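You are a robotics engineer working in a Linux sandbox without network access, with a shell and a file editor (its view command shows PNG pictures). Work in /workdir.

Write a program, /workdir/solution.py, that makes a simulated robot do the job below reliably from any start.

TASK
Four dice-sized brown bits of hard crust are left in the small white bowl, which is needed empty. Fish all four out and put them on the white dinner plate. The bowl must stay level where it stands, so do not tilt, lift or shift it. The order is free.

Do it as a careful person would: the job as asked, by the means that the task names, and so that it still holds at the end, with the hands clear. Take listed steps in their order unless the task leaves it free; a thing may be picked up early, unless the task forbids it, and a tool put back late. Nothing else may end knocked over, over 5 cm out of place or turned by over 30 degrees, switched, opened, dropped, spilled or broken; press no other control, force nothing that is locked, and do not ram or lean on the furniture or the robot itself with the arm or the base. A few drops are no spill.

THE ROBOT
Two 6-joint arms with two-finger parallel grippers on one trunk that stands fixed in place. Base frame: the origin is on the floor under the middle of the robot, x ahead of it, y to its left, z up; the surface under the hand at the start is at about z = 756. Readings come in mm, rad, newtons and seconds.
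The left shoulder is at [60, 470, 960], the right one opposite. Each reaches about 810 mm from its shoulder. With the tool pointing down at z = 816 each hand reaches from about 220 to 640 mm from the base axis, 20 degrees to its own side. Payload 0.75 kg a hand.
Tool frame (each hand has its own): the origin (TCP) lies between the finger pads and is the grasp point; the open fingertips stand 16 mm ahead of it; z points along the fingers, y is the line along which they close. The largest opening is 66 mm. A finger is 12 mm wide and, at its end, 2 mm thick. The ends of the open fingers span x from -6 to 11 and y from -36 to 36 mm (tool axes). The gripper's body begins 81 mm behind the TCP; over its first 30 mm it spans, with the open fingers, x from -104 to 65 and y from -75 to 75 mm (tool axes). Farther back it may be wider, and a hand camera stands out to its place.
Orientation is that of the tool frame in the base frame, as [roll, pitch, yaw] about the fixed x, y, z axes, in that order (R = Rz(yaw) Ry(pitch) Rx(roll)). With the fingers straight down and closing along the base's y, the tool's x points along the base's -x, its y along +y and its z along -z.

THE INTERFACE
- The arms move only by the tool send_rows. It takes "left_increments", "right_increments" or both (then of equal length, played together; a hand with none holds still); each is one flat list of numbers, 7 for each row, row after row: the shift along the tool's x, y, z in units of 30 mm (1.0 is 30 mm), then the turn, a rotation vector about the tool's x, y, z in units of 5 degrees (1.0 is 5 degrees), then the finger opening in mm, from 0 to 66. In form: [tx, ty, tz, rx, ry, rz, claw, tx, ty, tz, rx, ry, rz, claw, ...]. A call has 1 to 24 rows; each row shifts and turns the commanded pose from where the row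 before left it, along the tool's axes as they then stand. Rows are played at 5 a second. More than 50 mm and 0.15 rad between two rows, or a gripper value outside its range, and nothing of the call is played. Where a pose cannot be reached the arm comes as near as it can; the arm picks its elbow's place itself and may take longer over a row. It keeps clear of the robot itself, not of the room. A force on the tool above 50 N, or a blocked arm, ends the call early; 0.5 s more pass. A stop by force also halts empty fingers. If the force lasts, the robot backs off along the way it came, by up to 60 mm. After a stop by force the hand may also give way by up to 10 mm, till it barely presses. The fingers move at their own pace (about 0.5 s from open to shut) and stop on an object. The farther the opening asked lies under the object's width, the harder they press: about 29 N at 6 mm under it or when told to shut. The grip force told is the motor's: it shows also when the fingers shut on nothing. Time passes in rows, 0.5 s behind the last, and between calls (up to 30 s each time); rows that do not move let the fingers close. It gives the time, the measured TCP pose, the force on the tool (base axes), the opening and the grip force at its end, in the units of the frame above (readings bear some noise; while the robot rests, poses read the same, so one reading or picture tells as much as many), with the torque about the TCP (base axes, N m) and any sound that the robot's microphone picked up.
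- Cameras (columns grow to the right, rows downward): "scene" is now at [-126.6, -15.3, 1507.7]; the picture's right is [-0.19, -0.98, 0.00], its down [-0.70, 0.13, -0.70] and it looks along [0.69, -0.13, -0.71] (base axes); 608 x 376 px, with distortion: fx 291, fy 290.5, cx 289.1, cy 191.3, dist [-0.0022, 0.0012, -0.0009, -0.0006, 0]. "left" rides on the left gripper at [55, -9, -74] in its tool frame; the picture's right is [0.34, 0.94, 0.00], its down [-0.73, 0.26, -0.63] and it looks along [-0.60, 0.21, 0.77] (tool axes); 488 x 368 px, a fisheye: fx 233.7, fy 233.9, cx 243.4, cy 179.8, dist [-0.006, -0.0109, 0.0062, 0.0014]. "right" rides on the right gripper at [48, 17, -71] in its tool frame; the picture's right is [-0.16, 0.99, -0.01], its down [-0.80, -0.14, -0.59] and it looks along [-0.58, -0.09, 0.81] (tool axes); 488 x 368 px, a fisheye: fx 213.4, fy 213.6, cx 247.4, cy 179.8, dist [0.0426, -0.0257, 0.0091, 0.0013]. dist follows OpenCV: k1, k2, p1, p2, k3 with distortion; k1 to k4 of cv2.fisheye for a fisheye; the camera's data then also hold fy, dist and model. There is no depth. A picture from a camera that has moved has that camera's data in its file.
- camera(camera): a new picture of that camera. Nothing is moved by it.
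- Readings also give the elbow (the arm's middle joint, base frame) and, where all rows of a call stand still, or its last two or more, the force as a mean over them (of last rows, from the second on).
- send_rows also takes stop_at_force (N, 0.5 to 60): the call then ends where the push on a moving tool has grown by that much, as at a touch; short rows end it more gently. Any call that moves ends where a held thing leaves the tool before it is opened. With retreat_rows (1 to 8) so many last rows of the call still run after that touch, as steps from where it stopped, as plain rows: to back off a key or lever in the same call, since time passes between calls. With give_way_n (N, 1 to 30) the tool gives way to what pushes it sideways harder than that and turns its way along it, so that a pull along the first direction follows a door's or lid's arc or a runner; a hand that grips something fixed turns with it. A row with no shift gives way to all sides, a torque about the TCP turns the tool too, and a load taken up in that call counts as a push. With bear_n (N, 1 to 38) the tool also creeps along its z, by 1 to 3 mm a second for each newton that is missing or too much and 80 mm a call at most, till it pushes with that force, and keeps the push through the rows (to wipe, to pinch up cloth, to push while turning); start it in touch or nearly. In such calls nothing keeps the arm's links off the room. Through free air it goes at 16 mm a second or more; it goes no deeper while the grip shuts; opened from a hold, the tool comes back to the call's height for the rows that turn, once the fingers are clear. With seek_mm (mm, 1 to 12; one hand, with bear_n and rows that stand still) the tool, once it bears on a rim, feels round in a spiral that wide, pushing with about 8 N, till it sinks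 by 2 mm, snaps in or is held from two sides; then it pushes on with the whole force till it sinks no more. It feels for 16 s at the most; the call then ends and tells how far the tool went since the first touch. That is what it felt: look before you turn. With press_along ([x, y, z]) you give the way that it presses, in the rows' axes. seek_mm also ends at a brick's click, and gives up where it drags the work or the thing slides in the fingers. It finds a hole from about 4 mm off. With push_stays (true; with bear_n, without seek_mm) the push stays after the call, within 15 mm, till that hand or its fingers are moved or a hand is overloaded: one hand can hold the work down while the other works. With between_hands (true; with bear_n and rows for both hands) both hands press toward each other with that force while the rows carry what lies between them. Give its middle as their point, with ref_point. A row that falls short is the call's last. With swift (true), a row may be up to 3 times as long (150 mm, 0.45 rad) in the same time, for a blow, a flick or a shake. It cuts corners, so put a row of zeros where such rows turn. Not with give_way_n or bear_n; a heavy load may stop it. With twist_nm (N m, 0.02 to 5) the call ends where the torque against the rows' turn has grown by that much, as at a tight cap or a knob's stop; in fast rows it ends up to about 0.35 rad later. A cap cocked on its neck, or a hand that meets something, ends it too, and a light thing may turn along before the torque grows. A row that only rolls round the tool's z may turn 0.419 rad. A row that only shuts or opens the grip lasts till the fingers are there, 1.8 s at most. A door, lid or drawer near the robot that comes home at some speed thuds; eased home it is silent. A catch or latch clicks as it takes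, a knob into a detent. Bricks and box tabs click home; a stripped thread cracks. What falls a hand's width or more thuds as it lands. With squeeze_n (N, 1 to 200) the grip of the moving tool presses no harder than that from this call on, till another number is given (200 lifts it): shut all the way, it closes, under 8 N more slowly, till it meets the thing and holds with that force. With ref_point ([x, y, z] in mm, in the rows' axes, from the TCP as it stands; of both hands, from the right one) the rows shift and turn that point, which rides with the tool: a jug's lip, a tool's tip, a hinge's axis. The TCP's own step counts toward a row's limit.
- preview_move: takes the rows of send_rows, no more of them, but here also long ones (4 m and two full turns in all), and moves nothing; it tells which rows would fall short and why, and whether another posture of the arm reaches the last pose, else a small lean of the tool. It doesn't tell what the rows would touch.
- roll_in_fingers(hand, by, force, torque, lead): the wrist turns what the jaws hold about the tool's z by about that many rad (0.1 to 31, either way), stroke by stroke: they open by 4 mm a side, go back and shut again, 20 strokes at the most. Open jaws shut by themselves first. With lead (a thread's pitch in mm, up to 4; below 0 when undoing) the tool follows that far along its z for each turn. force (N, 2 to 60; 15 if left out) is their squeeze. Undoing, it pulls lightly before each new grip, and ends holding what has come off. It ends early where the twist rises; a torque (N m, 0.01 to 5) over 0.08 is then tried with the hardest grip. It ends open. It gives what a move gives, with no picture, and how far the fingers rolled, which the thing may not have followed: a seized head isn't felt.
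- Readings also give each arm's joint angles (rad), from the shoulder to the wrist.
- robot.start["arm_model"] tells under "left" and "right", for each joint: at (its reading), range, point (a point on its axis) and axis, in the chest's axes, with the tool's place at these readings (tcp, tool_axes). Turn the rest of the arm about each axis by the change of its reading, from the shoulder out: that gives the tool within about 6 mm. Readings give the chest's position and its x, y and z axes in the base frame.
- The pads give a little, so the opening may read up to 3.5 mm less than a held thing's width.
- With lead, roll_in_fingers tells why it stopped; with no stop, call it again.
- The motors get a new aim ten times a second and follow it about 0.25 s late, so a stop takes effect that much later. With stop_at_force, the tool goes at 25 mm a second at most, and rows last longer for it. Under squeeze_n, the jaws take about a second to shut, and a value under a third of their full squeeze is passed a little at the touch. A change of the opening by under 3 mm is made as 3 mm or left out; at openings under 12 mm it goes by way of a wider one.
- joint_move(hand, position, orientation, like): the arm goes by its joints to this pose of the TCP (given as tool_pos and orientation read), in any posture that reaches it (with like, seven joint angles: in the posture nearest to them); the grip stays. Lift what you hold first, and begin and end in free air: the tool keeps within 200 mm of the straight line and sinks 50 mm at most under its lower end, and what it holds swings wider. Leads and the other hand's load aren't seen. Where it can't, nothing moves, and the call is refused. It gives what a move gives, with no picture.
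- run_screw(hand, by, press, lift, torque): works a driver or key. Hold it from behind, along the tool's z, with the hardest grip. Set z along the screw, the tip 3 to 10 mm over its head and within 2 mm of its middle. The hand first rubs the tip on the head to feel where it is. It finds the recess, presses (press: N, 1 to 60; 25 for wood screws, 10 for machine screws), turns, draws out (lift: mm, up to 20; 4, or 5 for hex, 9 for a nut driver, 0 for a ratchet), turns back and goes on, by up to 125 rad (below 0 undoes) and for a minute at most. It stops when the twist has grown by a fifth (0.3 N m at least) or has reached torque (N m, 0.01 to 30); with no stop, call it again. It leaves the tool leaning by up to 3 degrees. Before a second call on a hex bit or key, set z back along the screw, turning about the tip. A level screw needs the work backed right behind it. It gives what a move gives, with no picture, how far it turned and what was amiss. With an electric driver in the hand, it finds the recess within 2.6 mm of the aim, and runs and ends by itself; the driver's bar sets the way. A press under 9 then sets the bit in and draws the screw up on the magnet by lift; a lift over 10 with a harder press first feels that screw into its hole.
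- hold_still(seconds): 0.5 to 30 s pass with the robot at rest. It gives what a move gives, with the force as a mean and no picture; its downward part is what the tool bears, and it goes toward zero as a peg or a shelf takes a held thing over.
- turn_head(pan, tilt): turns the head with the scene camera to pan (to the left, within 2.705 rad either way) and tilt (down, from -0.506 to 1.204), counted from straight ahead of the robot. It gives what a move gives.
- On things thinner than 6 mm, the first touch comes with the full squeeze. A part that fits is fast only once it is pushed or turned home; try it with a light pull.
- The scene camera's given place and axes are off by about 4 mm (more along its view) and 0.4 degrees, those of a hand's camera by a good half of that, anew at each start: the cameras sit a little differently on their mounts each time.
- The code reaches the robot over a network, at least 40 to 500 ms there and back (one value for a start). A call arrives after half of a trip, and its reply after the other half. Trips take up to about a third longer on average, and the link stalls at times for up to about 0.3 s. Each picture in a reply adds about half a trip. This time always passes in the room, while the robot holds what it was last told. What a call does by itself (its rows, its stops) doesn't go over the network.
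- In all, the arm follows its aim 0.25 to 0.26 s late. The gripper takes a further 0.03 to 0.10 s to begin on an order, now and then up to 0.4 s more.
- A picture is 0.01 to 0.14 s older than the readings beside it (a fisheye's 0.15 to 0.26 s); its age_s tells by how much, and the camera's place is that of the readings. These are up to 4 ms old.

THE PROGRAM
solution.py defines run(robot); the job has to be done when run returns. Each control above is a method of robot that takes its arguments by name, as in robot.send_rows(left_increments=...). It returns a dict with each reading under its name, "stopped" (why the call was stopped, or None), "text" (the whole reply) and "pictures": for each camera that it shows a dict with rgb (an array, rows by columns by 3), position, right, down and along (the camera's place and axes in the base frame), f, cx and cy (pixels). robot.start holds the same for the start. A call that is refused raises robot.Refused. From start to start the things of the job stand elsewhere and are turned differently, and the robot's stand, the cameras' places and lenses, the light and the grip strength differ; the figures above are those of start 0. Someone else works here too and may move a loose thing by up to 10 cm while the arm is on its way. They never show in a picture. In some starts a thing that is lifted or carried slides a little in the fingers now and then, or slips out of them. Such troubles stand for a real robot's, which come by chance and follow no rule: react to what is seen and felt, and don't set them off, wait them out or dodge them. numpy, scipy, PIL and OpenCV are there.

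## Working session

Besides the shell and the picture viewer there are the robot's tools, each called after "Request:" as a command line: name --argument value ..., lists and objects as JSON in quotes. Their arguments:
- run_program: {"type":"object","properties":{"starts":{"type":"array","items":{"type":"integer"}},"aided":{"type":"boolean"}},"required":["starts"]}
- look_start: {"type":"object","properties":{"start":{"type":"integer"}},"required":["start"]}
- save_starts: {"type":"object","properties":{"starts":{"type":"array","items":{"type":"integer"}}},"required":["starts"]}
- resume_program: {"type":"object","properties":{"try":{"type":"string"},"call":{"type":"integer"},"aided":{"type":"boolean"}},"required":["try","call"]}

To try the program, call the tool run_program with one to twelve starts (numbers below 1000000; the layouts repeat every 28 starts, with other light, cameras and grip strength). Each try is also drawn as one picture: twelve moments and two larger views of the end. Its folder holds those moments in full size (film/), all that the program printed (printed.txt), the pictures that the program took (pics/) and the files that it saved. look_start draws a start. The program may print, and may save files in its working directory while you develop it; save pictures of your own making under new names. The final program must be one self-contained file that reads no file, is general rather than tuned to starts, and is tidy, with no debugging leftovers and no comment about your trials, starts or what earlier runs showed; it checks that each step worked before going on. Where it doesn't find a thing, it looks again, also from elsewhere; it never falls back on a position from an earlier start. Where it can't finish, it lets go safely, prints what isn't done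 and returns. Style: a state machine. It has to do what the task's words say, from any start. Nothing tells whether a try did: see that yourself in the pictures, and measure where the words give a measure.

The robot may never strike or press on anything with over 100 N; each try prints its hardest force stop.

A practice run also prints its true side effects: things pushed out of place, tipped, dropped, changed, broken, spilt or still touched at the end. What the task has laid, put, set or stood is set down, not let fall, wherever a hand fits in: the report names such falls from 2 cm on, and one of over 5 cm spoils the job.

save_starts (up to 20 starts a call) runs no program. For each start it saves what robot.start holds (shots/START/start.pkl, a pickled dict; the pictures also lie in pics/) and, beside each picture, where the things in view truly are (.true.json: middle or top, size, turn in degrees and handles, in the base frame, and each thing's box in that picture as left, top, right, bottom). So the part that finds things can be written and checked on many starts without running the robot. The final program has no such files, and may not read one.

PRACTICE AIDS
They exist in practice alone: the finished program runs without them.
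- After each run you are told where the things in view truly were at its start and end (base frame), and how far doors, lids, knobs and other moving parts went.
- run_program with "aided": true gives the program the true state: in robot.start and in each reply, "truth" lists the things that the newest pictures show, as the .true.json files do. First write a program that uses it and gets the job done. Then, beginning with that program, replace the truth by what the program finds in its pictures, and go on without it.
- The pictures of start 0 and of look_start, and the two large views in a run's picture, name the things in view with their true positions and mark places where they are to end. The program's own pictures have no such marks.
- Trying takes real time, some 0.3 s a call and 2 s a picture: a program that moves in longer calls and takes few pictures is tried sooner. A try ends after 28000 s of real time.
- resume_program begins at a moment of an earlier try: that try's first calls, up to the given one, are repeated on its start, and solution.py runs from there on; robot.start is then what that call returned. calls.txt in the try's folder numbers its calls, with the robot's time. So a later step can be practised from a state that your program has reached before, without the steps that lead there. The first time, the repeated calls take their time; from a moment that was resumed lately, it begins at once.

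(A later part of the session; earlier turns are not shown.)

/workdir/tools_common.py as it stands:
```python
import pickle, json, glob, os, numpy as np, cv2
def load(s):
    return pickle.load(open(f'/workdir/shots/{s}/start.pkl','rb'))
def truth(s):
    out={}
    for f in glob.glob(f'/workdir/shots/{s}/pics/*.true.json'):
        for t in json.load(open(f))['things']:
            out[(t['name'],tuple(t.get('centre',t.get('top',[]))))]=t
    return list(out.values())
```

View /workdir/pics/scene_0.png

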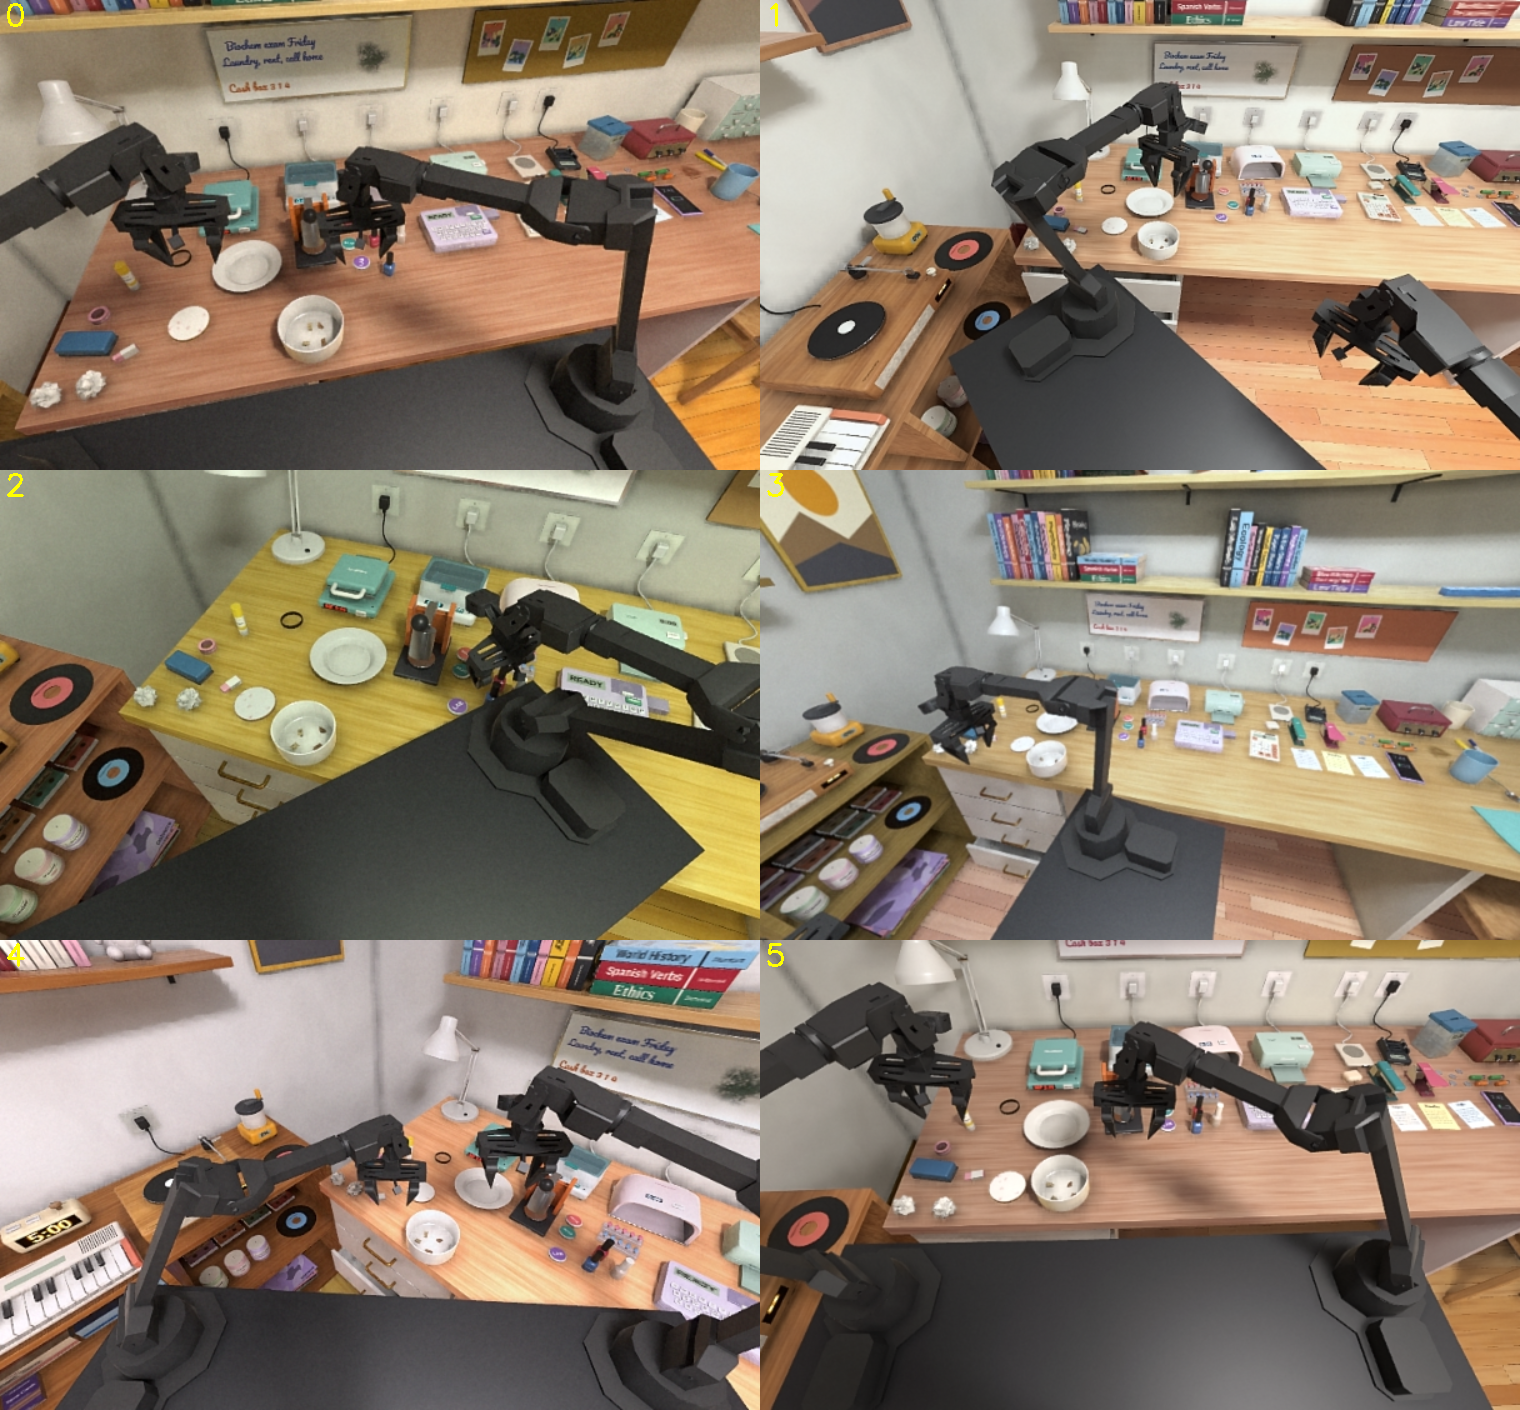

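View /workdir/pics/scene_6.png

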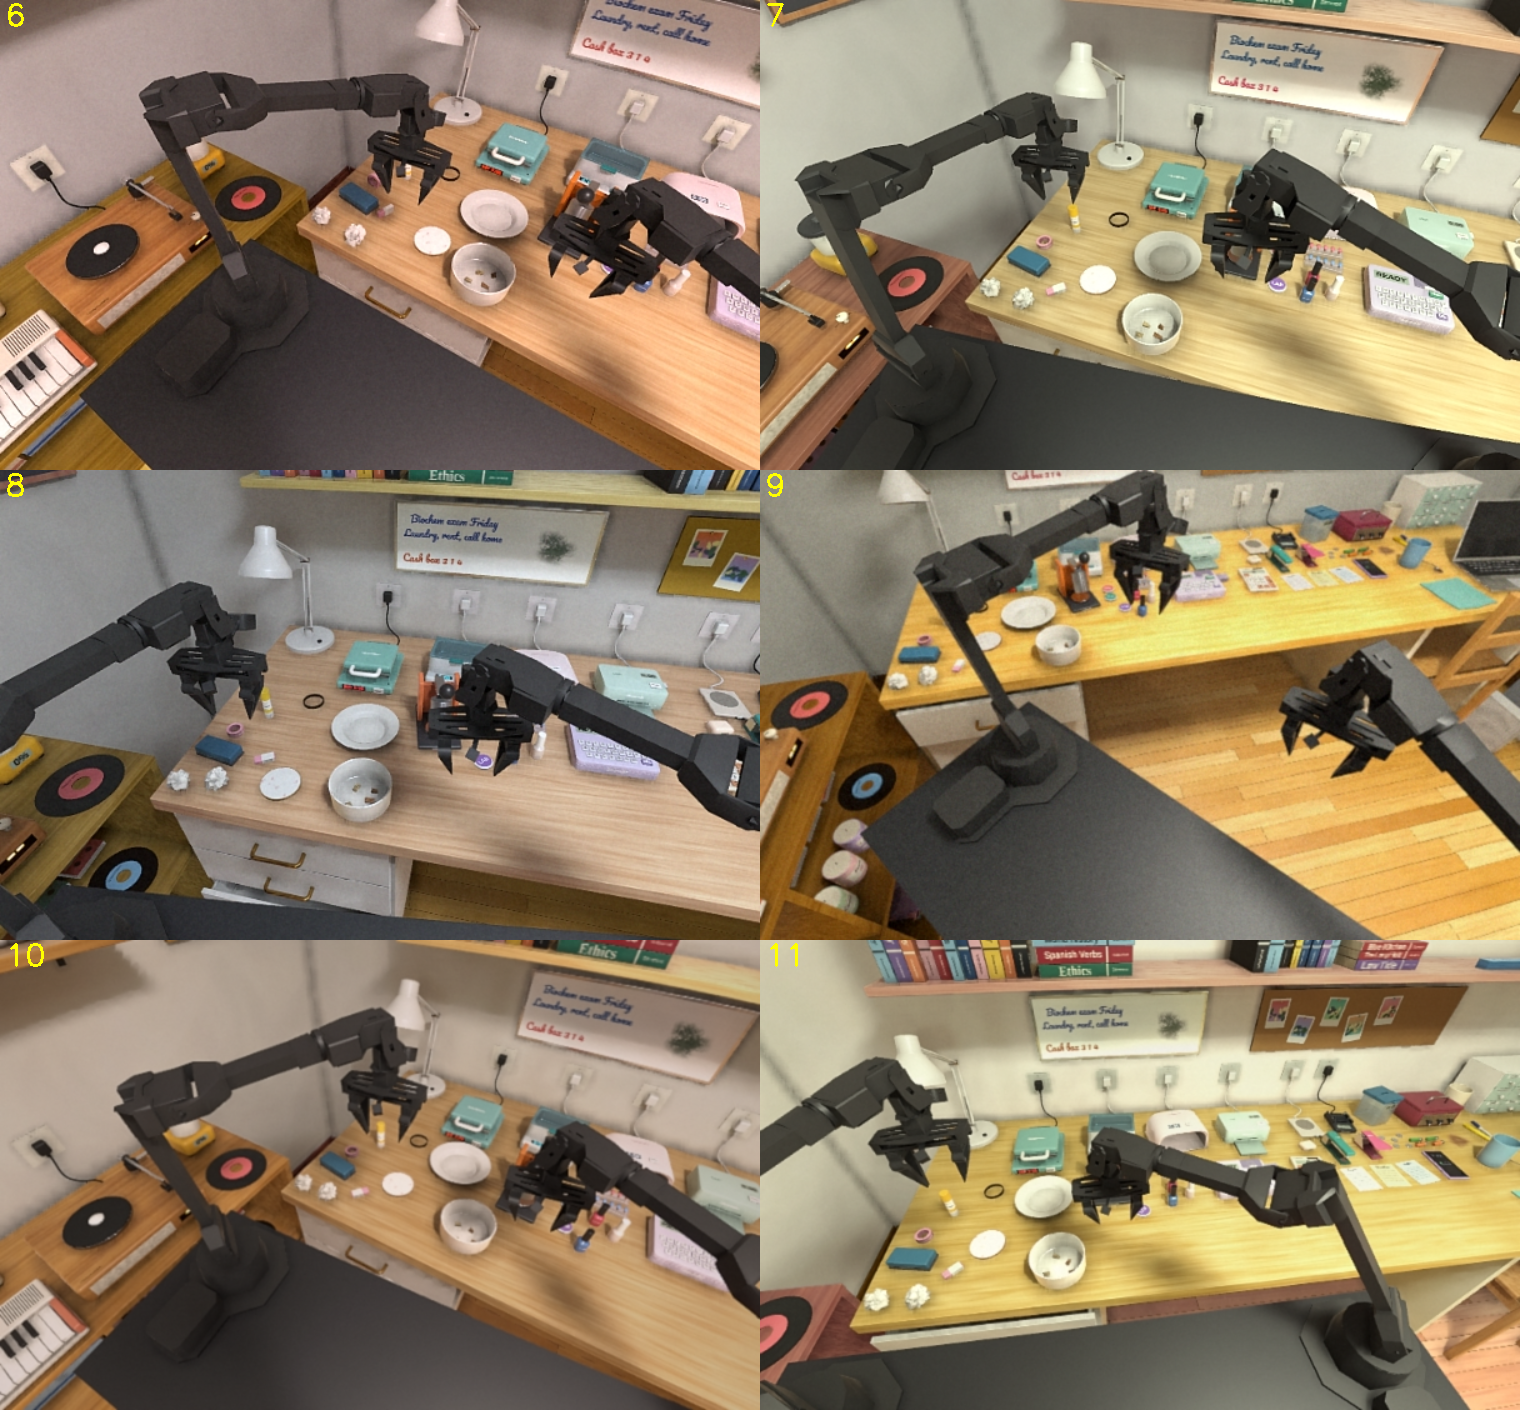

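View /workdir/pics/scene_12.png

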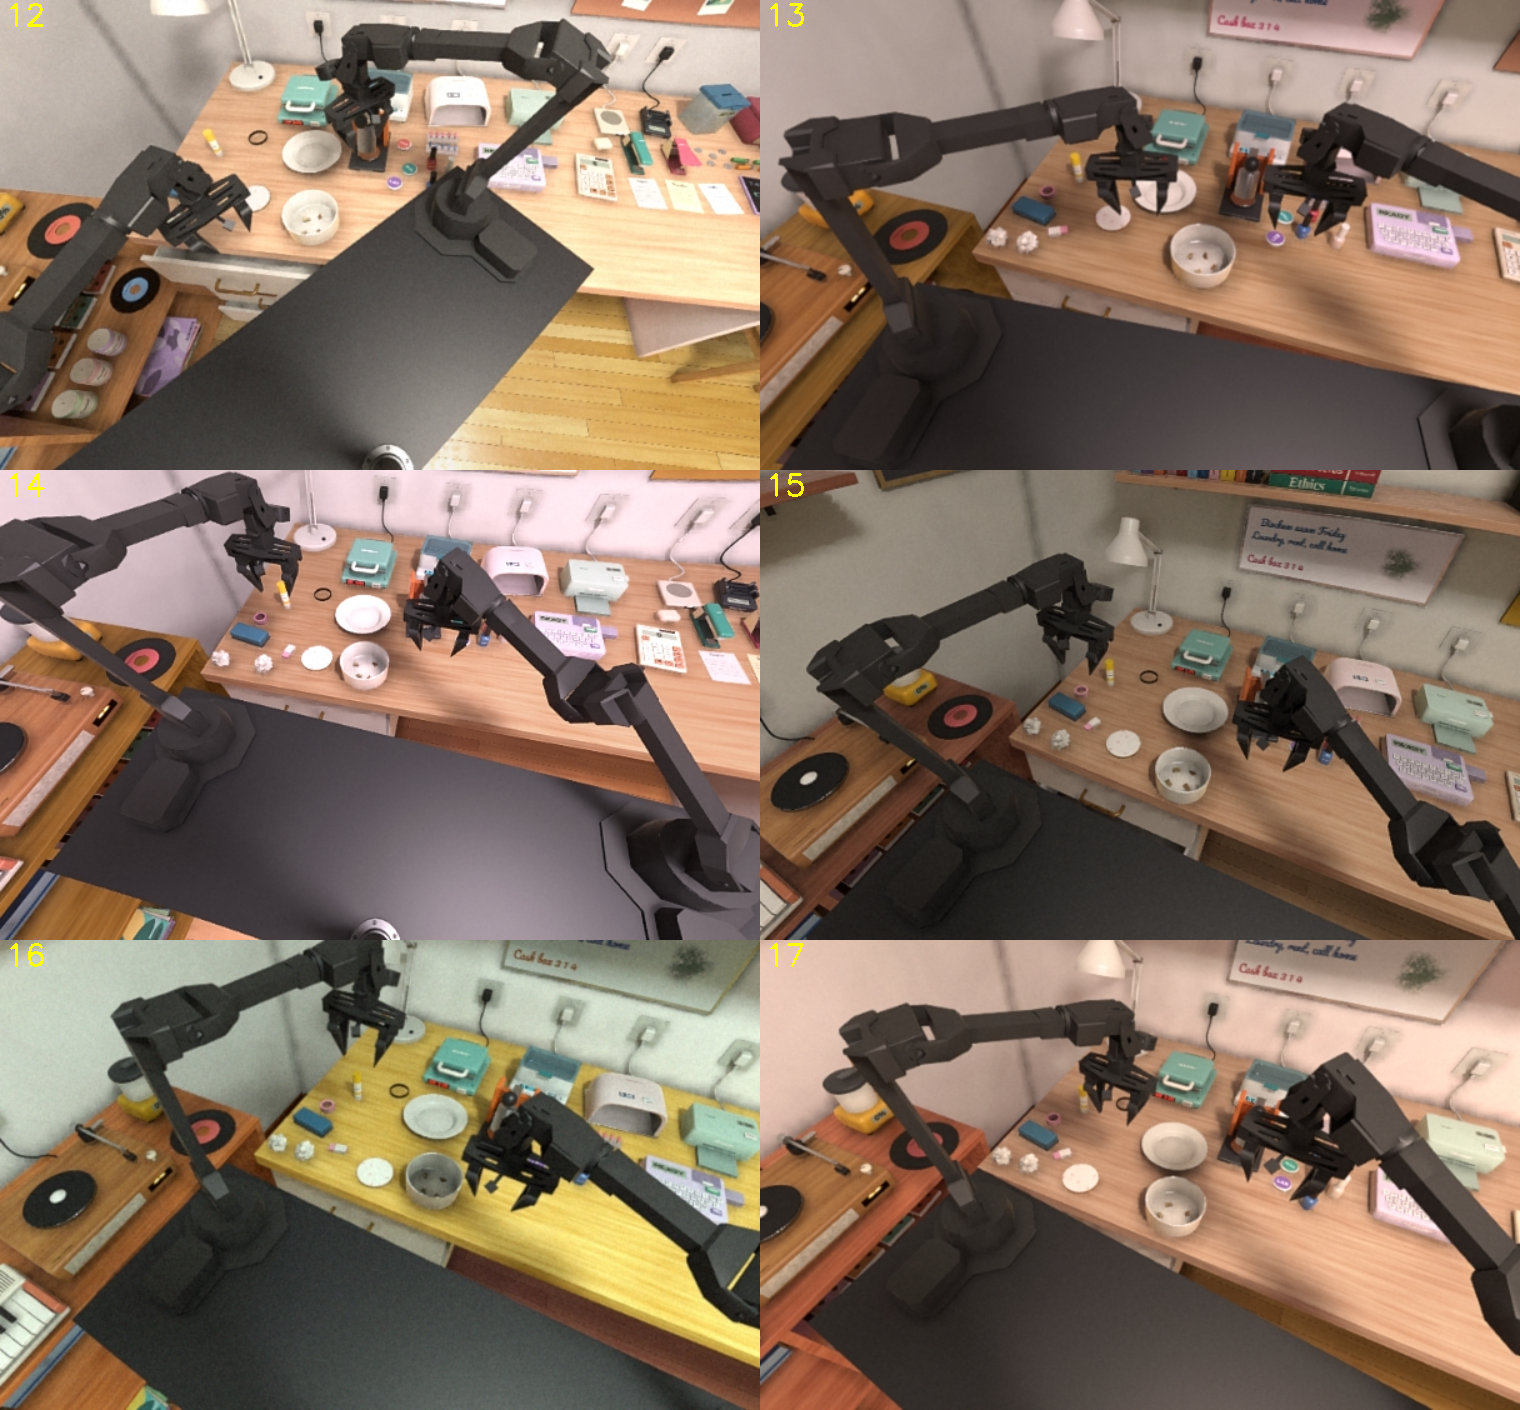

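```bash
cd /workdir; python3 -c "
from tools_common import *
for k in range(0,28,6):
    ims=[load(s)['pictures'][c]['rgb'] for s in range(k,k+6) for c in ('left','right')]
    print(set(i.shape for i in ims))
    ims=[cv2.putText(cv2.resize(i,(488,368)),str(k+j//2),(5,25),0,1,(255,255,0),2) for j,i in enumerate(ims)]
    cv2.imwrite(f'pics/hand_{k}.png',np.vstack([np.hstack(ims[i:i+4]) for i in (0,4,8)])[...,::-1])
from scipy.spatial.transform import Rotation as R
np.set_printoptions(precision=2,suppress=True,linewidth=200)
for s in range(40):
    d=load(s)
    for h in ('left','right'):
        Rm=R.from_euler('xyz',d[h+'_orientation']).as_matrix(); p=d['pictures'][h]
        print(s,h,d[h+'_tool_pos'],d[h+'_orientation'],Rm.T@(p['position']-d[h+'_tool_pos']),Rm.T@p['along'],Rm.T@p['right'],p['f'],p['model'],d['pictures']['scene']['f'])
"
```

```text
{(368, 488, 3)}
{(368, 488, 3)}
{(368, 488, 3)}
{(368, 488, 3)}
{(368, 488, 3)}
0 left [308.9, 174.6, 1081.7] [3.133, -0.007, 3.142] [ 55.01  -9.25 -72.7 ] [-0.6   0.21  0.77] [0.34 0.94 0.  ] 233.7 fisheye 291.0
0 right [337.0, -107.8, 1000.4] [-3.129, -0.009, -3.142] [ 49.26  16.97 -72.28] [-0.58 -0.09  0.81] [-0.16  0.99 -0.01] 213.4 fisheye 291.0
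1 left [315.2, 492.3, 1094.4] [-3.14, -0.009, -3.14] [ 48.97 -19.34 -70.63] [-0.61  0.16  0.78] [ 0.19  0.98 -0.05] 212.9 fisheye 255.3
1 right [288.8, 15.7, 965.2] [-3.128, -0.007, -3.14] [ 51.18   7.43 -70.05] [-0.57 -0.09  0.82] [-0.29  0.95 -0.09] 219.9 fisheye 255.3
2 left [188.4, 470.2, 915.0] [3.138, 0.199, 3.134] [ 52.75 -12.15 -67.81] [-0.51  0.14  0.85] [ 0.2   0.98 -0.04] 208.1 fisheye 320.9
2 right [187.6, -470.0, 913.7] [3.14, 0.199, 3.14] [ 49.66   8.91 -70.49] [-0.62 -0.17  0.77] [-0.3   0.95 -0.03] 210.7 fisheye 320.9
3 left [286.4, -34.9, 969.9] [3.126, -0.009, 3.14] [ 46.8  -16.68 -70.15] [-0.51  0.14  0.85] [0.32 0.95 0.03] 214.1 fisheye 231.2
3 right [382.2, -456.4, 1053.7] [3.142, -0.012, -3.138] [ 49.05  10.44 -73.62] [-0.61 -0.13  0.78] [-0.27  0.96 -0.06] 234.3 fisheye 231.2
4 left [352.4, 29.6, 971.0] [3.128, -0.011, 3.14] [ 53.73  -9.46 -67.75] [-0.5   0.19  0.84] [ 0.25  0.97 -0.08] 220.9 fisheye 239.0
4 right [293.0, -200.1, 1101.2] [-3.133, -0.005, 3.142] [ 53.55  12.41 -71.04] [-0.62 -0.14  0.77] [-0.28  0.96 -0.05] 211.8 fisheye 239.0
5 left [312.6, 321.0, 1070.6] [3.134, -0.007, 3.14] [ 55.89 -17.63 -73.95] [-0.55  0.1   0.83] [0.3  0.95 0.09] 236.0 fisheye 273.0
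5 right [353.0, -20.0, 976.5] [-3.128, -0.009, -3.14] [ 52.84  12.99 -73.41] [-0.52 -0.15  0.84] [-0.22  0.98  0.04] 223.0 fisheye 273.0
6 left [348.6, 298.7, 994.1] [3.138, -0.009, 3.14] [ 54.32 -20.03 -71.99] [-0.59  0.11  0.8 ] [0.24 0.97 0.05] 201.5 fisheye 307.9
6 right [351.2, -43.1, 961.6] [-3.129, -0.007, -3.141] [ 54.82  18.78 -75.76] [-0.5  -0.19  0.85] [-0.29  0.95  0.05] 217.5 fisheye 307.9
7 left [451.3, 353.6, 1012.3] [3.138, -0.012, 3.138] [ 51.   -18.52 -71.76] [-0.58  0.13  0.81] [ 0.21  0.98 -0.  ] 217.0 fisheye 296.9
7 right [285.5, -50.5, 1048.5] [-3.131, -0.007, -3.14] [ 52.29   8.62 -71.83] [-0.62 -0.14  0.77] [-0.31  0.95 -0.08] 229.0 fisheye 296.9
8 left [387.6, 326.5, 1075.4] [3.136, -0.011, 3.141] [ 49.2   -6.82 -73.  ] [-0.54  0.21  0.81] [ 0.35  0.93 -0.01] 215.9 fisheye 332.4
8 right [343.3, -86.0, 1021.4] [-3.128, -0.011, -3.142] [ 52.41  16.78 -73.26] [-0.54 -0.08  0.84] [-0.23  0.97 -0.05] 211.9 fisheye 332.4
9 left [372.2, 397.0, 1099.9] [3.14, -0.009, -3.141] [ 46.84 -17.16 -70.11] [-0.56  0.16  0.81] [0.3  0.96 0.01] 218.8 fisheye 287.6
9 right [289.5, 13.4, 1001.7] [-3.126, -0.007, -3.14] [ 48.97  16.67 -70.83] [-0.55 -0.14  0.82] [-0.23  0.97  0.01] 226.3 fisheye 287.6
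10 left [330.7, 256.1, 1100.6] [3.135, -0.009, 3.14] [ 53.21 -10.13 -69.39] [-0.62  0.16  0.77] [0.32 0.94 0.07] 229.2 fisheye 273.0
10 right [348.6, -60.1, 974.7] [-3.129, -0.009, -3.14] [ 48.32   8.09 -70.68] [-0.52 -0.19  0.83] [-0.36  0.93 -0.01] 232.4 fisheye 273.0
11 left [373.2, 279.2, 1094.8] [3.138, -0.009, -3.141] [ 50.56 -13.41 -72.2 ] [-0.61  0.2   0.77] [ 0.2   0.97 -0.09] 213.2 fisheye 266.5
11 right [351.9, -33.6, 965.4] [-3.128, -0.009, -3.141] [ 50.23  17.46 -71.09] [-0.63 -0.19  0.75] [-0.24  0.97  0.05] 218.6 fisheye 266.5
12 left [288.1, -28.5, 967.7] [3.126, -0.005, -3.142] [ 54.26 -19.48 -73.34] [-0.53  0.16  0.83] [0.32 0.95 0.02] 221.5 fisheye 260.4
12 right [276.6, -370.5, 1004.7] [-3.138, -0.007, 3.142] [ 48.88  18.67 -70.03] [-0.56 -0.16  0.81] [-0.25  0.97  0.02] 217.1 fisheye 260.4
13 left [319.2, 154.7, 1016.9] [3.133, -0.005, -3.141] [ 48.66 -14.86 -70.69] [-0.54  0.15  0.82] [0.31 0.95 0.03] 231.8 fisheye 297.3
13 right [327.4, -134.4, 1017.1] [-3.129, -0.009, -3.141] [ 48.97  16.78 -75.48] [-0.63 -0.1   0.77] [-0.26  0.96 -0.09] 220.8 fisheye 297.3
14 left [386.1, 399.6, 1018.0] [3.138, -0.009, 3.14] [ 45.   -14.82 -69.05] [-0.61  0.13  0.78] [0.3  0.95 0.07] 221.9 fisheye 250.9
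14 right [353.6, 11.4, 965.6] [-3.128, -0.009, -3.14] [ 50.26  17.74 -76.3 ] [-0.5  -0.18  0.85] [-0.36  0.93 -0.01] 214.9 fisheye 250.9
15 left [334.8, 402.6, 1076.2] [3.138, -0.009, -3.142] [ 55.05 -16.36 -72.67] [-0.53  0.13  0.84] [0.31 0.95 0.05] 211.0 fisheye 284.0
15 right [353.6, 10.2, 974.9] [-3.128, -0.007, -3.14] [ 47.9   17.95 -75.32] [-0.6  -0.21  0.77] [-0.22  0.97  0.09] 223.7 fisheye 284.0
16 left [403.1, 360.2, 1066.5] [3.136, -0.01, 3.14] [ 47.56 -15.89 -68.92] [-0.61  0.18  0.77] [0.29 0.96 0.  ] 219.3 fisheye 296.2
16 right [288.8, 17.9, 958.2] [-3.128, -0.007, -3.142] [ 54.3    8.82 -70.65] [-0.59 -0.14  0.8 ] [-0.22  0.97  0.01] 223.8 fisheye 296.2
17 left [342.7, 322.3, 1008.9] [3.135, -0.008, 3.141] [ 52.25 -11.47 -69.96] [-0.59  0.12  0.8 ] [ 0.19  0.98 -0.01] 218.9 fisheye 290.5
17 right [290.3, -3.6, 1050.3] [-3.126, -0.009, -3.14] [ 49.04  14.03 -73.49] [-0.53 -0.13  0.84] [-0.19  0.98  0.03] 224.4 fisheye 290.5
18 left [362.2, 409.6, 1042.1] [3.141, -0.011, 3.14] [ 47.66 -13.23 -71.19] [-0.53  0.17  0.83] [ 0.24  0.97 -0.05] 217.8 fisheye 293.4
18 right [354.0, 10.3, 974.2] [-3.128, -0.009, -3.14] [ 48.52  17.49 -72.71] [-0.63 -0.16  0.76] [-0.2   0.98  0.04] 227.4 fisheye 293.4
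19 left [466.1, 366.4, 985.3] [3.138, -0.014, 3.14] [ 49.13 -14.53 -67.97] [-0.54  0.16  0.82] [ 0.27  0.96 -0.  ] 221.6 fisheye 304.5
19 right [288.2, -34.7, 1046.6] [-3.128, -0.007, 3.141] [ 53.23  16.56 -74.66] [-0.57 -0.12  0.82] [-0.25  0.97 -0.03] 226.3 fisheye 304.5
20 left [295.0, 392.9, 1053.9] [3.14, -0.011, 3.14] [ 49.75 -17.87 -70.39] [-0.61  0.13  0.78] [ 0.16  0.99 -0.04] 223.6 fisheye 256.0
20 right [353.9, -1.6, 972.4] [-3.128, -0.009, -3.141] [ 50.73  12.97 -70.83] [-0.56 -0.2   0.81] [-0.27  0.96  0.05] 226.8 fisheye 256.0
21 left [322.7, 266.1, 1083.4] [3.134, -0.009, 3.138] [ 51.76 -16.86 -68.97] [-0.64  0.15  0.76] [0.27 0.96 0.04] 217.4 fisheye 303.2
21 right [353.4, -15.2, 985.1] [-3.128, -0.009, -3.141] [ 54.33   8.37 -71.03] [-0.62 -0.09  0.78] [-0.23  0.97 -0.07] 215.4 fisheye 303.2
22 left [332.6, 253.1, 1063.2] [3.135, -0.01, -3.141] [ 49.7  -17.02 -68.42] [-0.53  0.18  0.83] [ 0.2   0.98 -0.08] 225.8 fisheye 302.8
22 right [409.0, -86.3, 960.0] [-3.129, -0.009, 3.141] [ 54.66  17.67 -71.74] [-0.6  -0.18  0.78] [-0.2   0.98  0.08] 230.7 fisheye 302.8
23 left [413.9, 415.4, 1039.5] [3.14, -0.012, 3.141] [ 50.25  -8.62 -71.22] [-0.59  0.17  0.79] [ 0.2   0.98 -0.06] 221.8 fisheye 250.4
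23 right [354.9, 4.5, 969.8] [-3.14, 0.0, -3.14] [ 48.48  12.16 -74.12] [-0.51 -0.17  0.84] [-0.19  0.98  0.08] 207.3 fisheye 250.4
24 left [412.3, 287.0, 1054.2] [3.133, -0.011, 3.142] [ 49.75 -15.2  -67.79] [-0.57  0.17  0.8 ] [0.29 0.96 0.  ] 210.6 fisheye 312.7
24 right [286.0, -49.7, 1057.8] [-3.129, -0.007, -3.14] [ 53.19  16.15 -73.94] [-0.61 -0.21  0.77] [-0.22  0.97  0.09] 216.2 fisheye 312.7
25 left [290.4, 11.0, 1054.2] [3.129, -0.007, 3.141] [ 52.79  -9.73 -71.26] [-0.63  0.16  0.76] [ 0.19  0.98 -0.06] 213.5 fisheye 279.6
25 right [424.1, -412.0, 1098.2] [-3.136, -0.009, 3.142] [ 55.66  10.31 -73.26] [-0.57 -0.16  0.8 ] [-0.33  0.94 -0.05] 221.0 fisheye 279.6
26 left [351.3, 363.6, 1006.9] [3.138, -0.009, 3.138] [ 53.3  -12.13 -71.17] [-0.62  0.13  0.77] [0.28 0.96 0.06] 221.2 fisheye 339.3
26 right [352.7, -19.3, 982.4] [-3.128, -0.01, 3.142] [ 48.7    6.86 -70.52] [-0.52 -0.21  0.83] [-0.22  0.97  0.11] 219.6 fisheye 339.3
27 left [455.8, 391.1, 1004.3] [3.138, -0.01, 3.14] [ 51.81 -17.82 -73.25] [-0.61  0.23  0.76] [ 0.32  0.95 -0.03] 222.9 fisheye 311.0
27 right [353.7, 2.5, 968.8] [-3.128, -0.009, -3.141] [ 57.27   9.72 -74.73] [-0.55 -0.11  0.83] [-0.19  0.98  0.  ] 235.4 fisheye 311.0
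28 left [323.6, 145.0, 1000.4] [3.131, -0.007, -3.142] [ 53.18 -12.99 -69.57] [-0.54  0.13  0.83] [0.32 0.94 0.07] 231.4 fisheye 279.7
28 right [345.3, -77.8, 992.3] [-3.128, -0.008, 3.141] [ 51.08  11.1  -71.75] [-0.6  -0.19  0.78] [-0.27  0.96  0.02] 213.7 fisheye 279.7
29 left [299.7, 434.4, 1047.7] [3.142, -0.007, 3.141] [ 51.57 -15.06 -68.63] [-0.64  0.12  0.76] [ 0.19  0.98 -0.01] 226.0 fisheye 274.3
29 right [286.5, 40.8, 965.1] [-3.126, -0.007, -3.14] [ 48.27  18.07 -71.15] [-0.61 -0.15  0.78] [-0.2   0.98  0.03] 223.2 fisheye 274.3
30 left [353.6, -8.4, 969.5] [3.126, -0.008, 3.14] [ 48.36  -7.26 -71.34] [-0.54  0.17  0.82] [ 0.27  0.96 -0.03] 217.7 fisheye 240.7
30 right [499.2, -469.2, 965.5] [-3.14, -0.014, -3.142] [ 52.2   14.07 -70.8 ] [-0.55 -0.15  0.82] [-0.2   0.98  0.05] 214.0 fisheye 240.7
31 left [353.0, 1.2, 969.9] [3.126, -0.012, 3.14] [ 46.61  -8.9  -68.69] [-0.62  0.19  0.76] [0.31 0.95 0.02] 214.8 fisheye 242.9
31 right [301.0, -416.7, 1054.8] [-3.138, -0.009, 3.141] [ 50.78   9.7  -75.18] [-0.56 -0.11  0.82] [-0.31  0.95 -0.08] 216.7 fisheye 242.9
32 left [289.8, 13.8, 1038.2] [3.128, -0.009, 3.142] [ 55.57 -10.27 -73.95] [-0.54  0.07  0.84] [0.22 0.97 0.06] 222.8 fisheye 283.8
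32 right [375.2, -267.4, 1056.2] [-3.135, -0.01, -3.141] [ 47.83  18.24 -74.15] [-0.5  -0.21  0.84] [-0.24  0.97  0.1 ] 214.5 fisheye 283.8
33 left [361.8, 342.2, 1102.0] [3.136, -0.01, 3.14] [ 58.02  -9.88 -73.18] [-0.52  0.11  0.85] [ 0.19  0.98 -0.  ] 234.3 fisheye 327.4
33 right [353.6, -9.6, 976.3] [-3.126, -0.009, 3.142] [ 48.35  18.78 -73.17] [-0.53 -0.11  0.84] [-0.16  0.99  0.02] 233.3 fisheye 327.4
34 left [422.8, 339.9, 1074.0] [3.138, -0.01, 3.14] [ 45.29 -15.31 -71.31] [-0.62  0.14  0.77] [ 0.22  0.98 -0.  ] 224.7 fisheye 260.7
34 right [351.7, -38.9, 961.5] [-3.131, -0.007, -3.14] [ 50.4   14.08 -75.4 ] [-0.6  -0.17  0.78] [-0.27  0.96  0.01] 228.3 fisheye 260.7
35 left [383.2, 296.7, 1005.6] [3.133, -0.01, 3.14] [ 50.98 -16.57 -70.84] [-0.58  0.11  0.81] [0.3  0.95 0.09] 208.8 fisheye 309.4
35 right [351.9, -32.3, 965.5] [-3.128, -0.009, -3.14] [ 49.55  12.57 -74.33] [-0.57 -0.17  0.8 ] [-0.29  0.96 -0.  ] 219.7 fisheye 309.4
36 left [402.4, 309.5, 1083.3] [3.137, -0.01, -3.142] [ 49.  -18.4 -70.2] [-0.57  0.19  0.8 ] [ 0.25  0.97 -0.05] 225.9 fisheye 328.4
36 right [289.4, -19.0, 1043.1] [-3.127, -0.007, -3.141] [ 55.41  20.04 -74.71] [-0.64 -0.14  0.76] [-0.17  0.98  0.04] 238.0 fisheye 328.4
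37 left [327.6, 347.0, 1032.1] [3.138, -0.009, -3.141] [ 47.93 -13.03 -68.62] [-0.56  0.15  0.82] [ 0.2   0.98 -0.04] 206.2 fisheye 249.2
37 right [353.2, 11.7, 966.5] [-3.128, -0.009, -3.14] [ 55.35  14.18 -74.3 ] [-0.55 -0.21  0.81] [-0.28  0.96  0.06] 217.1 fisheye 249.2
38 left [369.5, 254.1, 1083.0] [3.135, -0.009, 3.14] [ 54.13  -9.81 -71.48] [-0.52  0.16  0.84] [ 0.25  0.97 -0.02] 228.2 fisheye 289.9
38 right [333.9, -119.0, 1050.2] [-3.131, -0.009, 3.142] [ 53.85   8.16 -72.11] [-0.53 -0.12  0.84] [-0.25  0.97 -0.02] 233.0 fisheye 289.9
39 left [400.9, 377.6, 994.6] [3.142, -0.01, 3.142] [ 50.58 -17.71 -67.49] [-0.53  0.16  0.83] [0.31 0.95 0.01] 220.0 fisheye 292.5
39 right [287.3, -37.5, 1044.6] [-3.129, -0.007, -3.141] [ 56.19   8.73 -71.42] [-0.55 -0.11  0.83] [-0.31  0.95 -0.08] 215.2 fisheye 292.5
```

View /workdir/pics/hand_0.png

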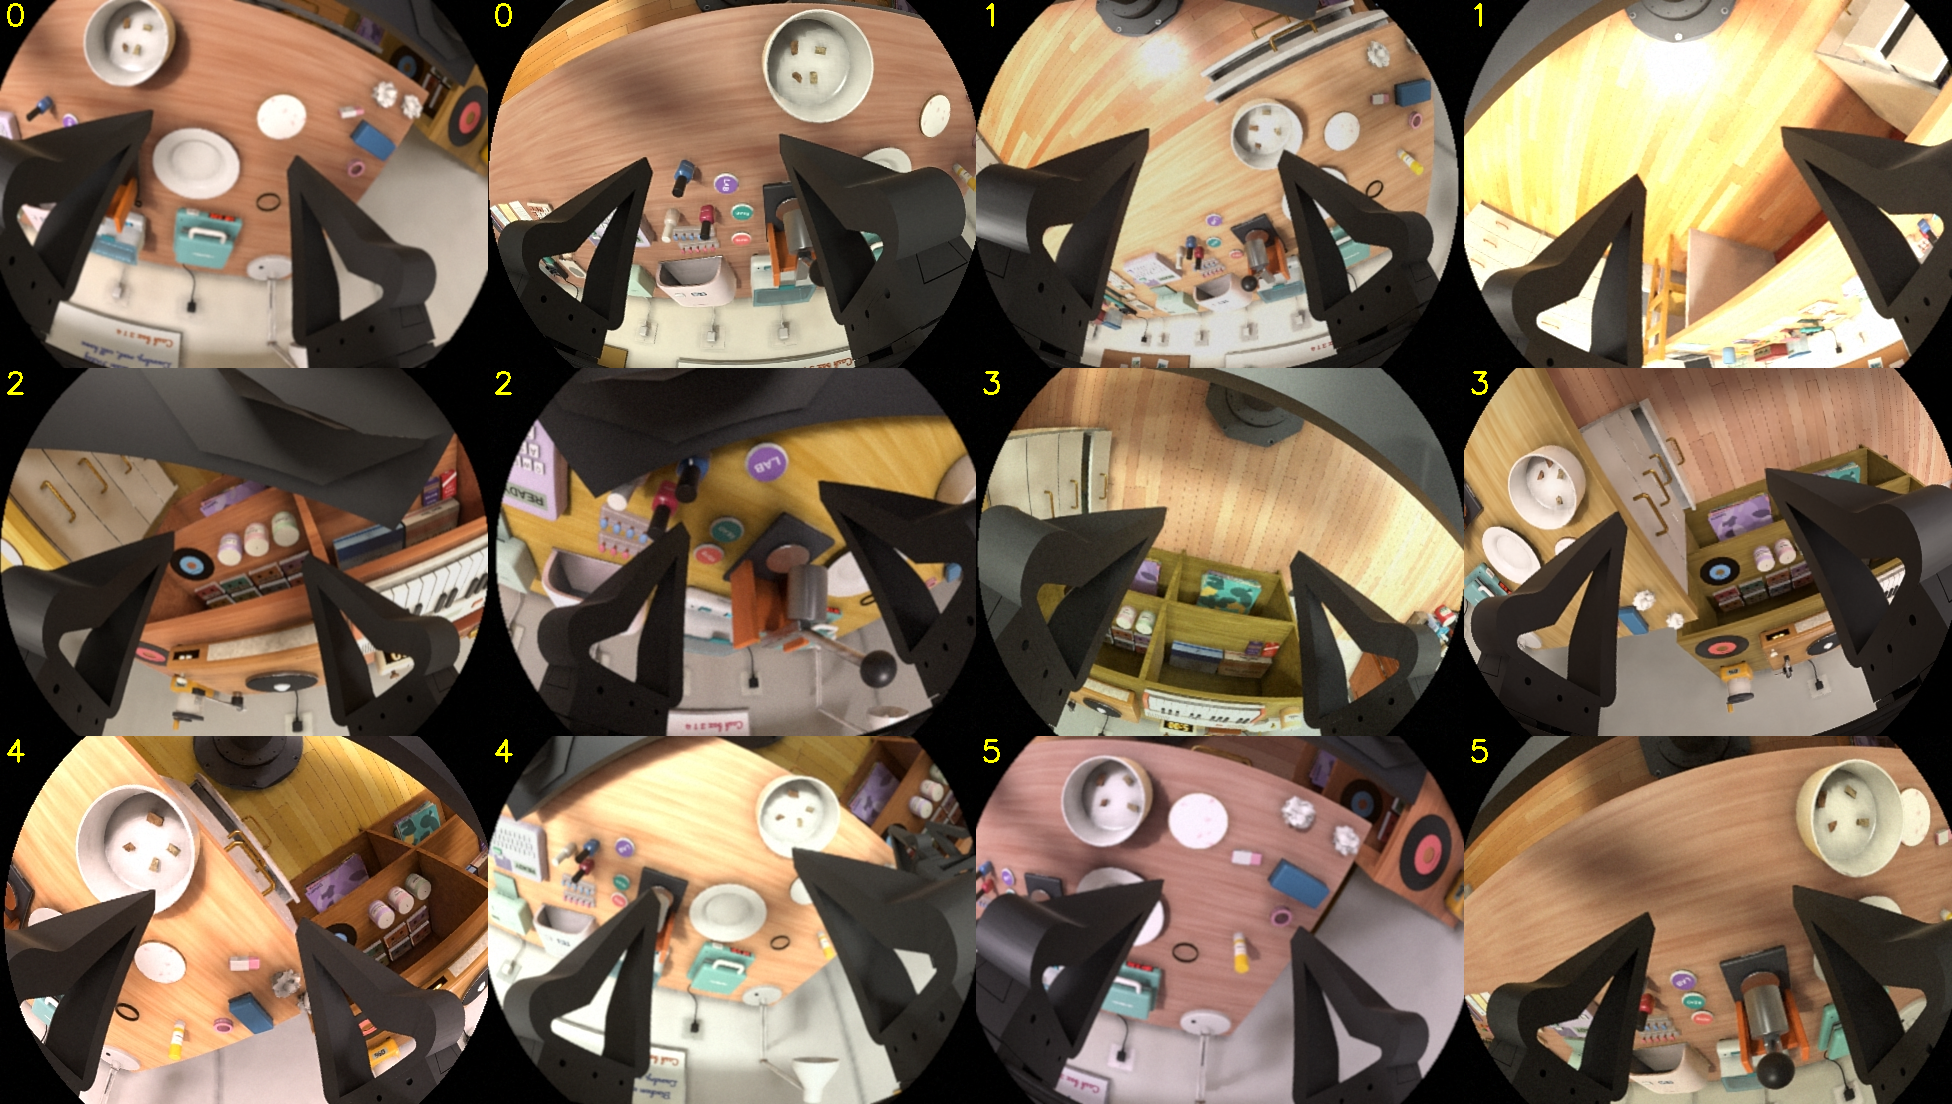

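```bash
cd /workdir; cat > solution.py <<'E'
import numpy as np, pickle
from scipy.spatial.transform import Rotation as Rot
LOG=[]
def pose(r,h): return np.array(r[h+'_tool_pos'],float), Rot.from_euler('xyz',r[h+'_orientation']).as_matrix()
class Arm:
    def __init__(s,robot,h):
        s.robot=robot; s.h=h; s.p,s.R=pose(robot.start,h); s.claw=66
    def move(s,p,R=None,claw=None,step=25,turn=0.12,hold=0,tag='',**kw):
        R=s.R if R is None else R
        if claw is not None: s.claw=claw
        p=np.array(p,float)
        rv=Rot.from_matrix(s.R.T@R).as_rotvec()
        n=int(max(1,np.ceil(np.linalg.norm(p-s.p)/step),np.ceil(np.linalg.norm(rv)/turn)))
        rows=[]; d=(p-s.p)/n; Rc=s.R
        for i in range(n):
            rows.append(list(Rc.T@d/30)+list(np.degrees(rv/n)/5)+[s.claw]); Rc=Rc@Rot.from_rotvec(rv/n).as_matrix()
        rows+=[[0]*6+[s.claw]]*hold
        for i in range(0,len(rows),24):
            r=s.robot.send_rows(**{s.h+'_increments':[float(v) for row in rows[i:i+24] for v in row]},**kw)
        s.p,s.R=p,R
        mp,mR=pose(r,s.h)
        print(tag,'t',r['clock'],'cmd',p.round(1),'err',(mp-p).round(1),'rot',np.degrees(Rot.from_matrix(mR@R.T).as_rotvec()).round(2),'F',r[s.h+'_force'],r[s.h+'_opening'],r['stopped'],list(r.get('pictures',{})))
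        LOG.append((tag,p,R,r))
        return r
def down(yaw): return Rot.from_euler('z',yaw,degrees=True).as_matrix()@np.diag([-1.,1,-1])
def run(robot):
    T=robot.start['truth']
    print(T if not isinstance(T,list) else T[:2])
    T=T['things'] if isinstance(T,dict) else T
    b=np.array([t for t in T if t['name']=='small bowl'][0]['centre'])
    a=Arm(robot,'left')
    def pic(tag,c='left'):
        r=robot.camera(camera=c); LOG.append((tag,a.p,a.R,r))
    try:
        r=a.move(a.p,hold=2); print(r['text'])
        r=a.move(a.p,hold=2)
        yaw=np.degrees(np.arctan2(b[1]-470,b[0]-60))
        r=a.move([b[0],b[1]+60,1000],down(0)); print(r['text'])
        o=Arm(robot,'right'); o.move([300,-350,1060])
        for z in (950,900,860):
            a.move([b[0],b[1],z],down(yaw),tag='z'); a.move(a.p,hold=3); pic(f'z{z}')
        for dy in (60,-60,0):
            a.move(a.p,down(yaw+dy),tag='yaw'); pic(f'yaw{dy}')
        for c in (40,25,12,0):
            a.move(a.p,claw=c,tag='claw'); pic(f'claw{c}')
        for k in range(3):
            for sg in (1,-1):
                for i in range(6):
                    d=np.zeros(3); d[k]=2*sg
                    a.move(a.p+d,tag='small')
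        a.move([b[0],b[1],820],claw=20); pic('low')
        pic('scene','scene')
        a.move([b[0],b[1],900])
    finally:
        pickle.dump(LOG,open('log.pkl','wb'))
E
```

```text
(no output)
```

Request:
run_program --starts '[0]' --aided true

```text
start 0: the program ran to its end; ended at 64 s after 67 calls; force stops 0; side effects: none; picture: runs/003_start0/film.png
truly, at the start (base frame, mm): crumb of crust middle [342.0, -6.0, 764.0], turned -128.0 degrees; dinner plate middle [557.0, 164.0, 768.0], turned 92.0 degrees; crumb of crust middle [345.0, 18.0, 765.0], turned 178.0 degrees; crumb of crust middle [301.0, -8.0, 764.0], turned -178.0 degrees; crumb of crust middle [305.0, 31.0, 764.0], turned -99.0 degrees; small bowl middle [323.0, 13.0, 787.0], turned 81.0 degrees; nail polish cap middle [476.0, -203.0, 813.0], turned -133.0 degrees; badge press lever middle [571.0, -17.0, 873.0], turned to -0.0 degrees (shut 0.0, open 21.0); nail polish bottle middle [476.0, -203.0, 779.0], turned -133.0 degrees; badge blank middle [520.0, -137.0, 761.0], turned -16.0 degrees; gel polish cap middle [585.0, -186.0, 813.0], turned -80.0 degrees; gel polish bottle middle [585.0, -186.0, 779.0], turned -80.0 degrees; top coat cap middle [586.0, -264.0, 813.0], turned -53.0 degrees; badge blank middle [597.0, -117.0, 761.0], turned -106.0 degrees; blank coaster middle [413.0, 299.0, 759.0], turned 113.0 degrees; badge press middle [614.0, -17.0, 826.0], turned -90.0 degrees
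truly, at the end (base frame, mm): crumb of crust middle [342.0, -6.0, 764.0], turned -128.0 degrees; dinner plate middle [557.0, 164.0, 768.0], turned 92.0 degrees; crumb of crust middle [345.0, 18.0, 765.0], turned 178.0 degrees; crumb of crust middle [301.0, -8.0, 764.0], turned -178.0 degrees; crumb of crust middle [305.0, 31.0, 764.0], turned -99.0 degrees; small bowl middle [323.0, 13.0, 787.0], turned 81.0 degrees; badge press lever middle [571.0, -17.0, 873.0], turned to -0.0 degrees (shut 0.0, open 21.0); nail polish cap middle [476.0, -203.0, 813.0], turned -133.0 degrees; badge blank middle [520.0, -137.0, 761.0], turned -16.0 degrees; nail polish bottle middle [476.0, -203.0, 779.0], turned -133.0 degrees; blank coaster middle [413.0, 299.0, 759.0], turned 113.0 degrees; badge press middle [614.0, -17.0, 826.0], turned -90.0 degrees; badge blank middle [597.0, -117.0, 761.0], turned -106.0 degrees; gel polish cap middle [585.0, -186.0, 813.0], turned -80.0 degrees; gel polish bottle middle [585.0, -186.0, 779.0], turned -80.0 degrees; top coat cap middle [586.0, -264.0, 813.0], turned -53.0 degrees
truly, parts that move: badge press lever turns from 0 (shut) to 21 (open) degrees: -0 at the start, -0 to -0 on the way, -0 at the end; label maker z key slides from 0 (shut) to 2 (open) mm: -0 at the start, -0 to -0 on the way, -0 at the end; label maker x key slides from 0 (shut) to 2 (open) mm: -0 at the start, -0 to -0 on the way, -0 at the end; label maker c key slides from 0 (shut) to 2 (open) mm: -0 at the start, -0 to -0 on the way, -0 at the end; label maker v key slides from 0 (shut) to 2 (open) mm: -0 at the start, -0 to -0 on the way, -0 at the end; label maker b key slides from 0 (shut) to 2 (open) mm: -0 at the start, -0 to -0 on the way, -0 at the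 end; label maker a key slides from 0 (shut) to 2 (open) mm: -0 at the start, -0 to -0 on the way, -0 at the end
  0.82 -0.12] F [12.2, -21.6, -3.8] 0.0 None []
small t 45.4 cmd [323.  23. 860.] err [ -1.5   0.5 -16.3] rot [ 1.84  0.82 -0.12] F [11.3, -20.8, -2.8] 0.0 None []
small t 46.2 cmd [323.  25. 860.] err [ -1.4   0.6 -15.4] rot [ 1.84  0.82 -0.12] F [11.7, -20.4, -3.5] 0.0 None []
small t 47.1 cmd [323.  23. 860.] err [ -1.4   2.7 -15.4] rot [ 1.84  0.82 -0.12] F [3.3, -5.5, -5.9] 0.0 None []
small t 47.9 cmd [323.  21. 860.] err [ -0.6   3.2 -14.1] rot [ 1.69  0.73 -0.12] F [-2.8, 5.2, -5.4] 0.0 None []
small t 49.0 cmd [323.  19. 860.] err [  0.1   4.  -12.1] rot [ 1.49  0.62 -0.12] F [-3.1, 5.9, -5.2] 0.0 None []
small t 49.8 cmd [323.  17. 860.] err [ 1.5  2.8 -7.7] rot [ 1.    0.34 -0.06] F [-5.0, 11.2, -4.6] 0.0 None []
small t 50.6 cmd [323.  15. 860.] err [ 1.8  2.4 -4.5] rot [ 0.65  0.14 -0.06] F [-6.3, 12.8, -2.9] 0.0 None []
small t 51.5 cmd [323.  13. 860.] err [ 2.4  1.8 -0.1] rot [ 0.3  -0.06 -0.  ] F [-9.0, 16.6, -1.4] 0.0 None []
small t 52.3 cmd [323.  13. 862.] err [ 1.7  1.6 -1.9] rot [ 0.35 -0.04 -0.  ] F [-6.6, 11.1, -2.1] 0.0 None []
small t 53.1 cmd [323.  13. 864.] err [ 1.5  2.  -3.3] rot [ 0.55  0.08 -0.  ] F [-7.8, 14.7, -2.0] 0.0 None []
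small t 54.0 cmd [323.  13. 866.] err [ 1.6  1.9 -4.1] rot [ 0.65  0.14 -0.  ] F [-8.0, 14.2, -2.9] 0.0 None []
small t 54.8 cmd [323.  13. 868.] err [ 1.2  2.  -5.1] rot [ 0.7   0.16 -0.06] F [-7.2, 13.9, -3.5] 0.0 None []
small t 55.6 cmd [323.  13. 870.] err [ 1.   2.4 -7.1] rot [ 0.8   0.22 -0.  ] F [-4.3, 6.9, -2.1] 0.0 None []
small t 56.4 cmd [323.  13. 872.] err [ 1.2  2.  -7.1] rot [ 0.9   0.28 -0.  ] F [-4.8, 10.5, -2.7] 0.0 None []
small t 57.3 cmd [323.  13. 870.] err [ 1.2  2.  -5. ] rot [ 0.9   0.28 -0.  ] F [-4.6, 10.7, -1.5] 0.0 None []
small t 58.1 cmd [323.  13. 868.] err [ 1.5  1.6 -3. ] rot [ 0.8   0.22 -0.  ] F [-2.3, 7.0, 0.8] 0.0 None []
small t 58.9 cmd [323.  13. 866.] err [ 2.1  0.3 -1.1] rot [ 0.45  0.02 -0.  ] F [3.7, -5.4, 3.3] 0.0 None []
small t 59.8 cmd [323.  13. 864.] err [2.5 0.1 0.2] rot [ 0.25 -0.09 -0.  ] F [4.7, -6.8, 3.2] 0.0 None []
small t 60.6 cmd [323.  13. 862.] err [ 2.7 -0.3  2.1] rot [ 0.2  -0.12 -0.  ] F [3.0, -4.5, 3.1] 0.0 None []
small t 61.5 cmd [323.  13. 860.] err [ 2.7 -0.5  4. ] rot [ 0.1  -0.18 -0.  ] F [0.5, 0.1, 4.2] 0.0 None []
 t 62.5 cmd [323.  13. 820.] err [ 3.5 -1.7  7. ] rot [-0.39 -0.46  0.  ] F [2.2, -3.2, 6.2] 19.9 None []
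 t 64.3 cmd [323.  13. 900.] err [ -0.1   2.9 -20.7] rot [1.94 0.88 0.11] F [0.6, -0.1, -8.7] 19.9 None []
```

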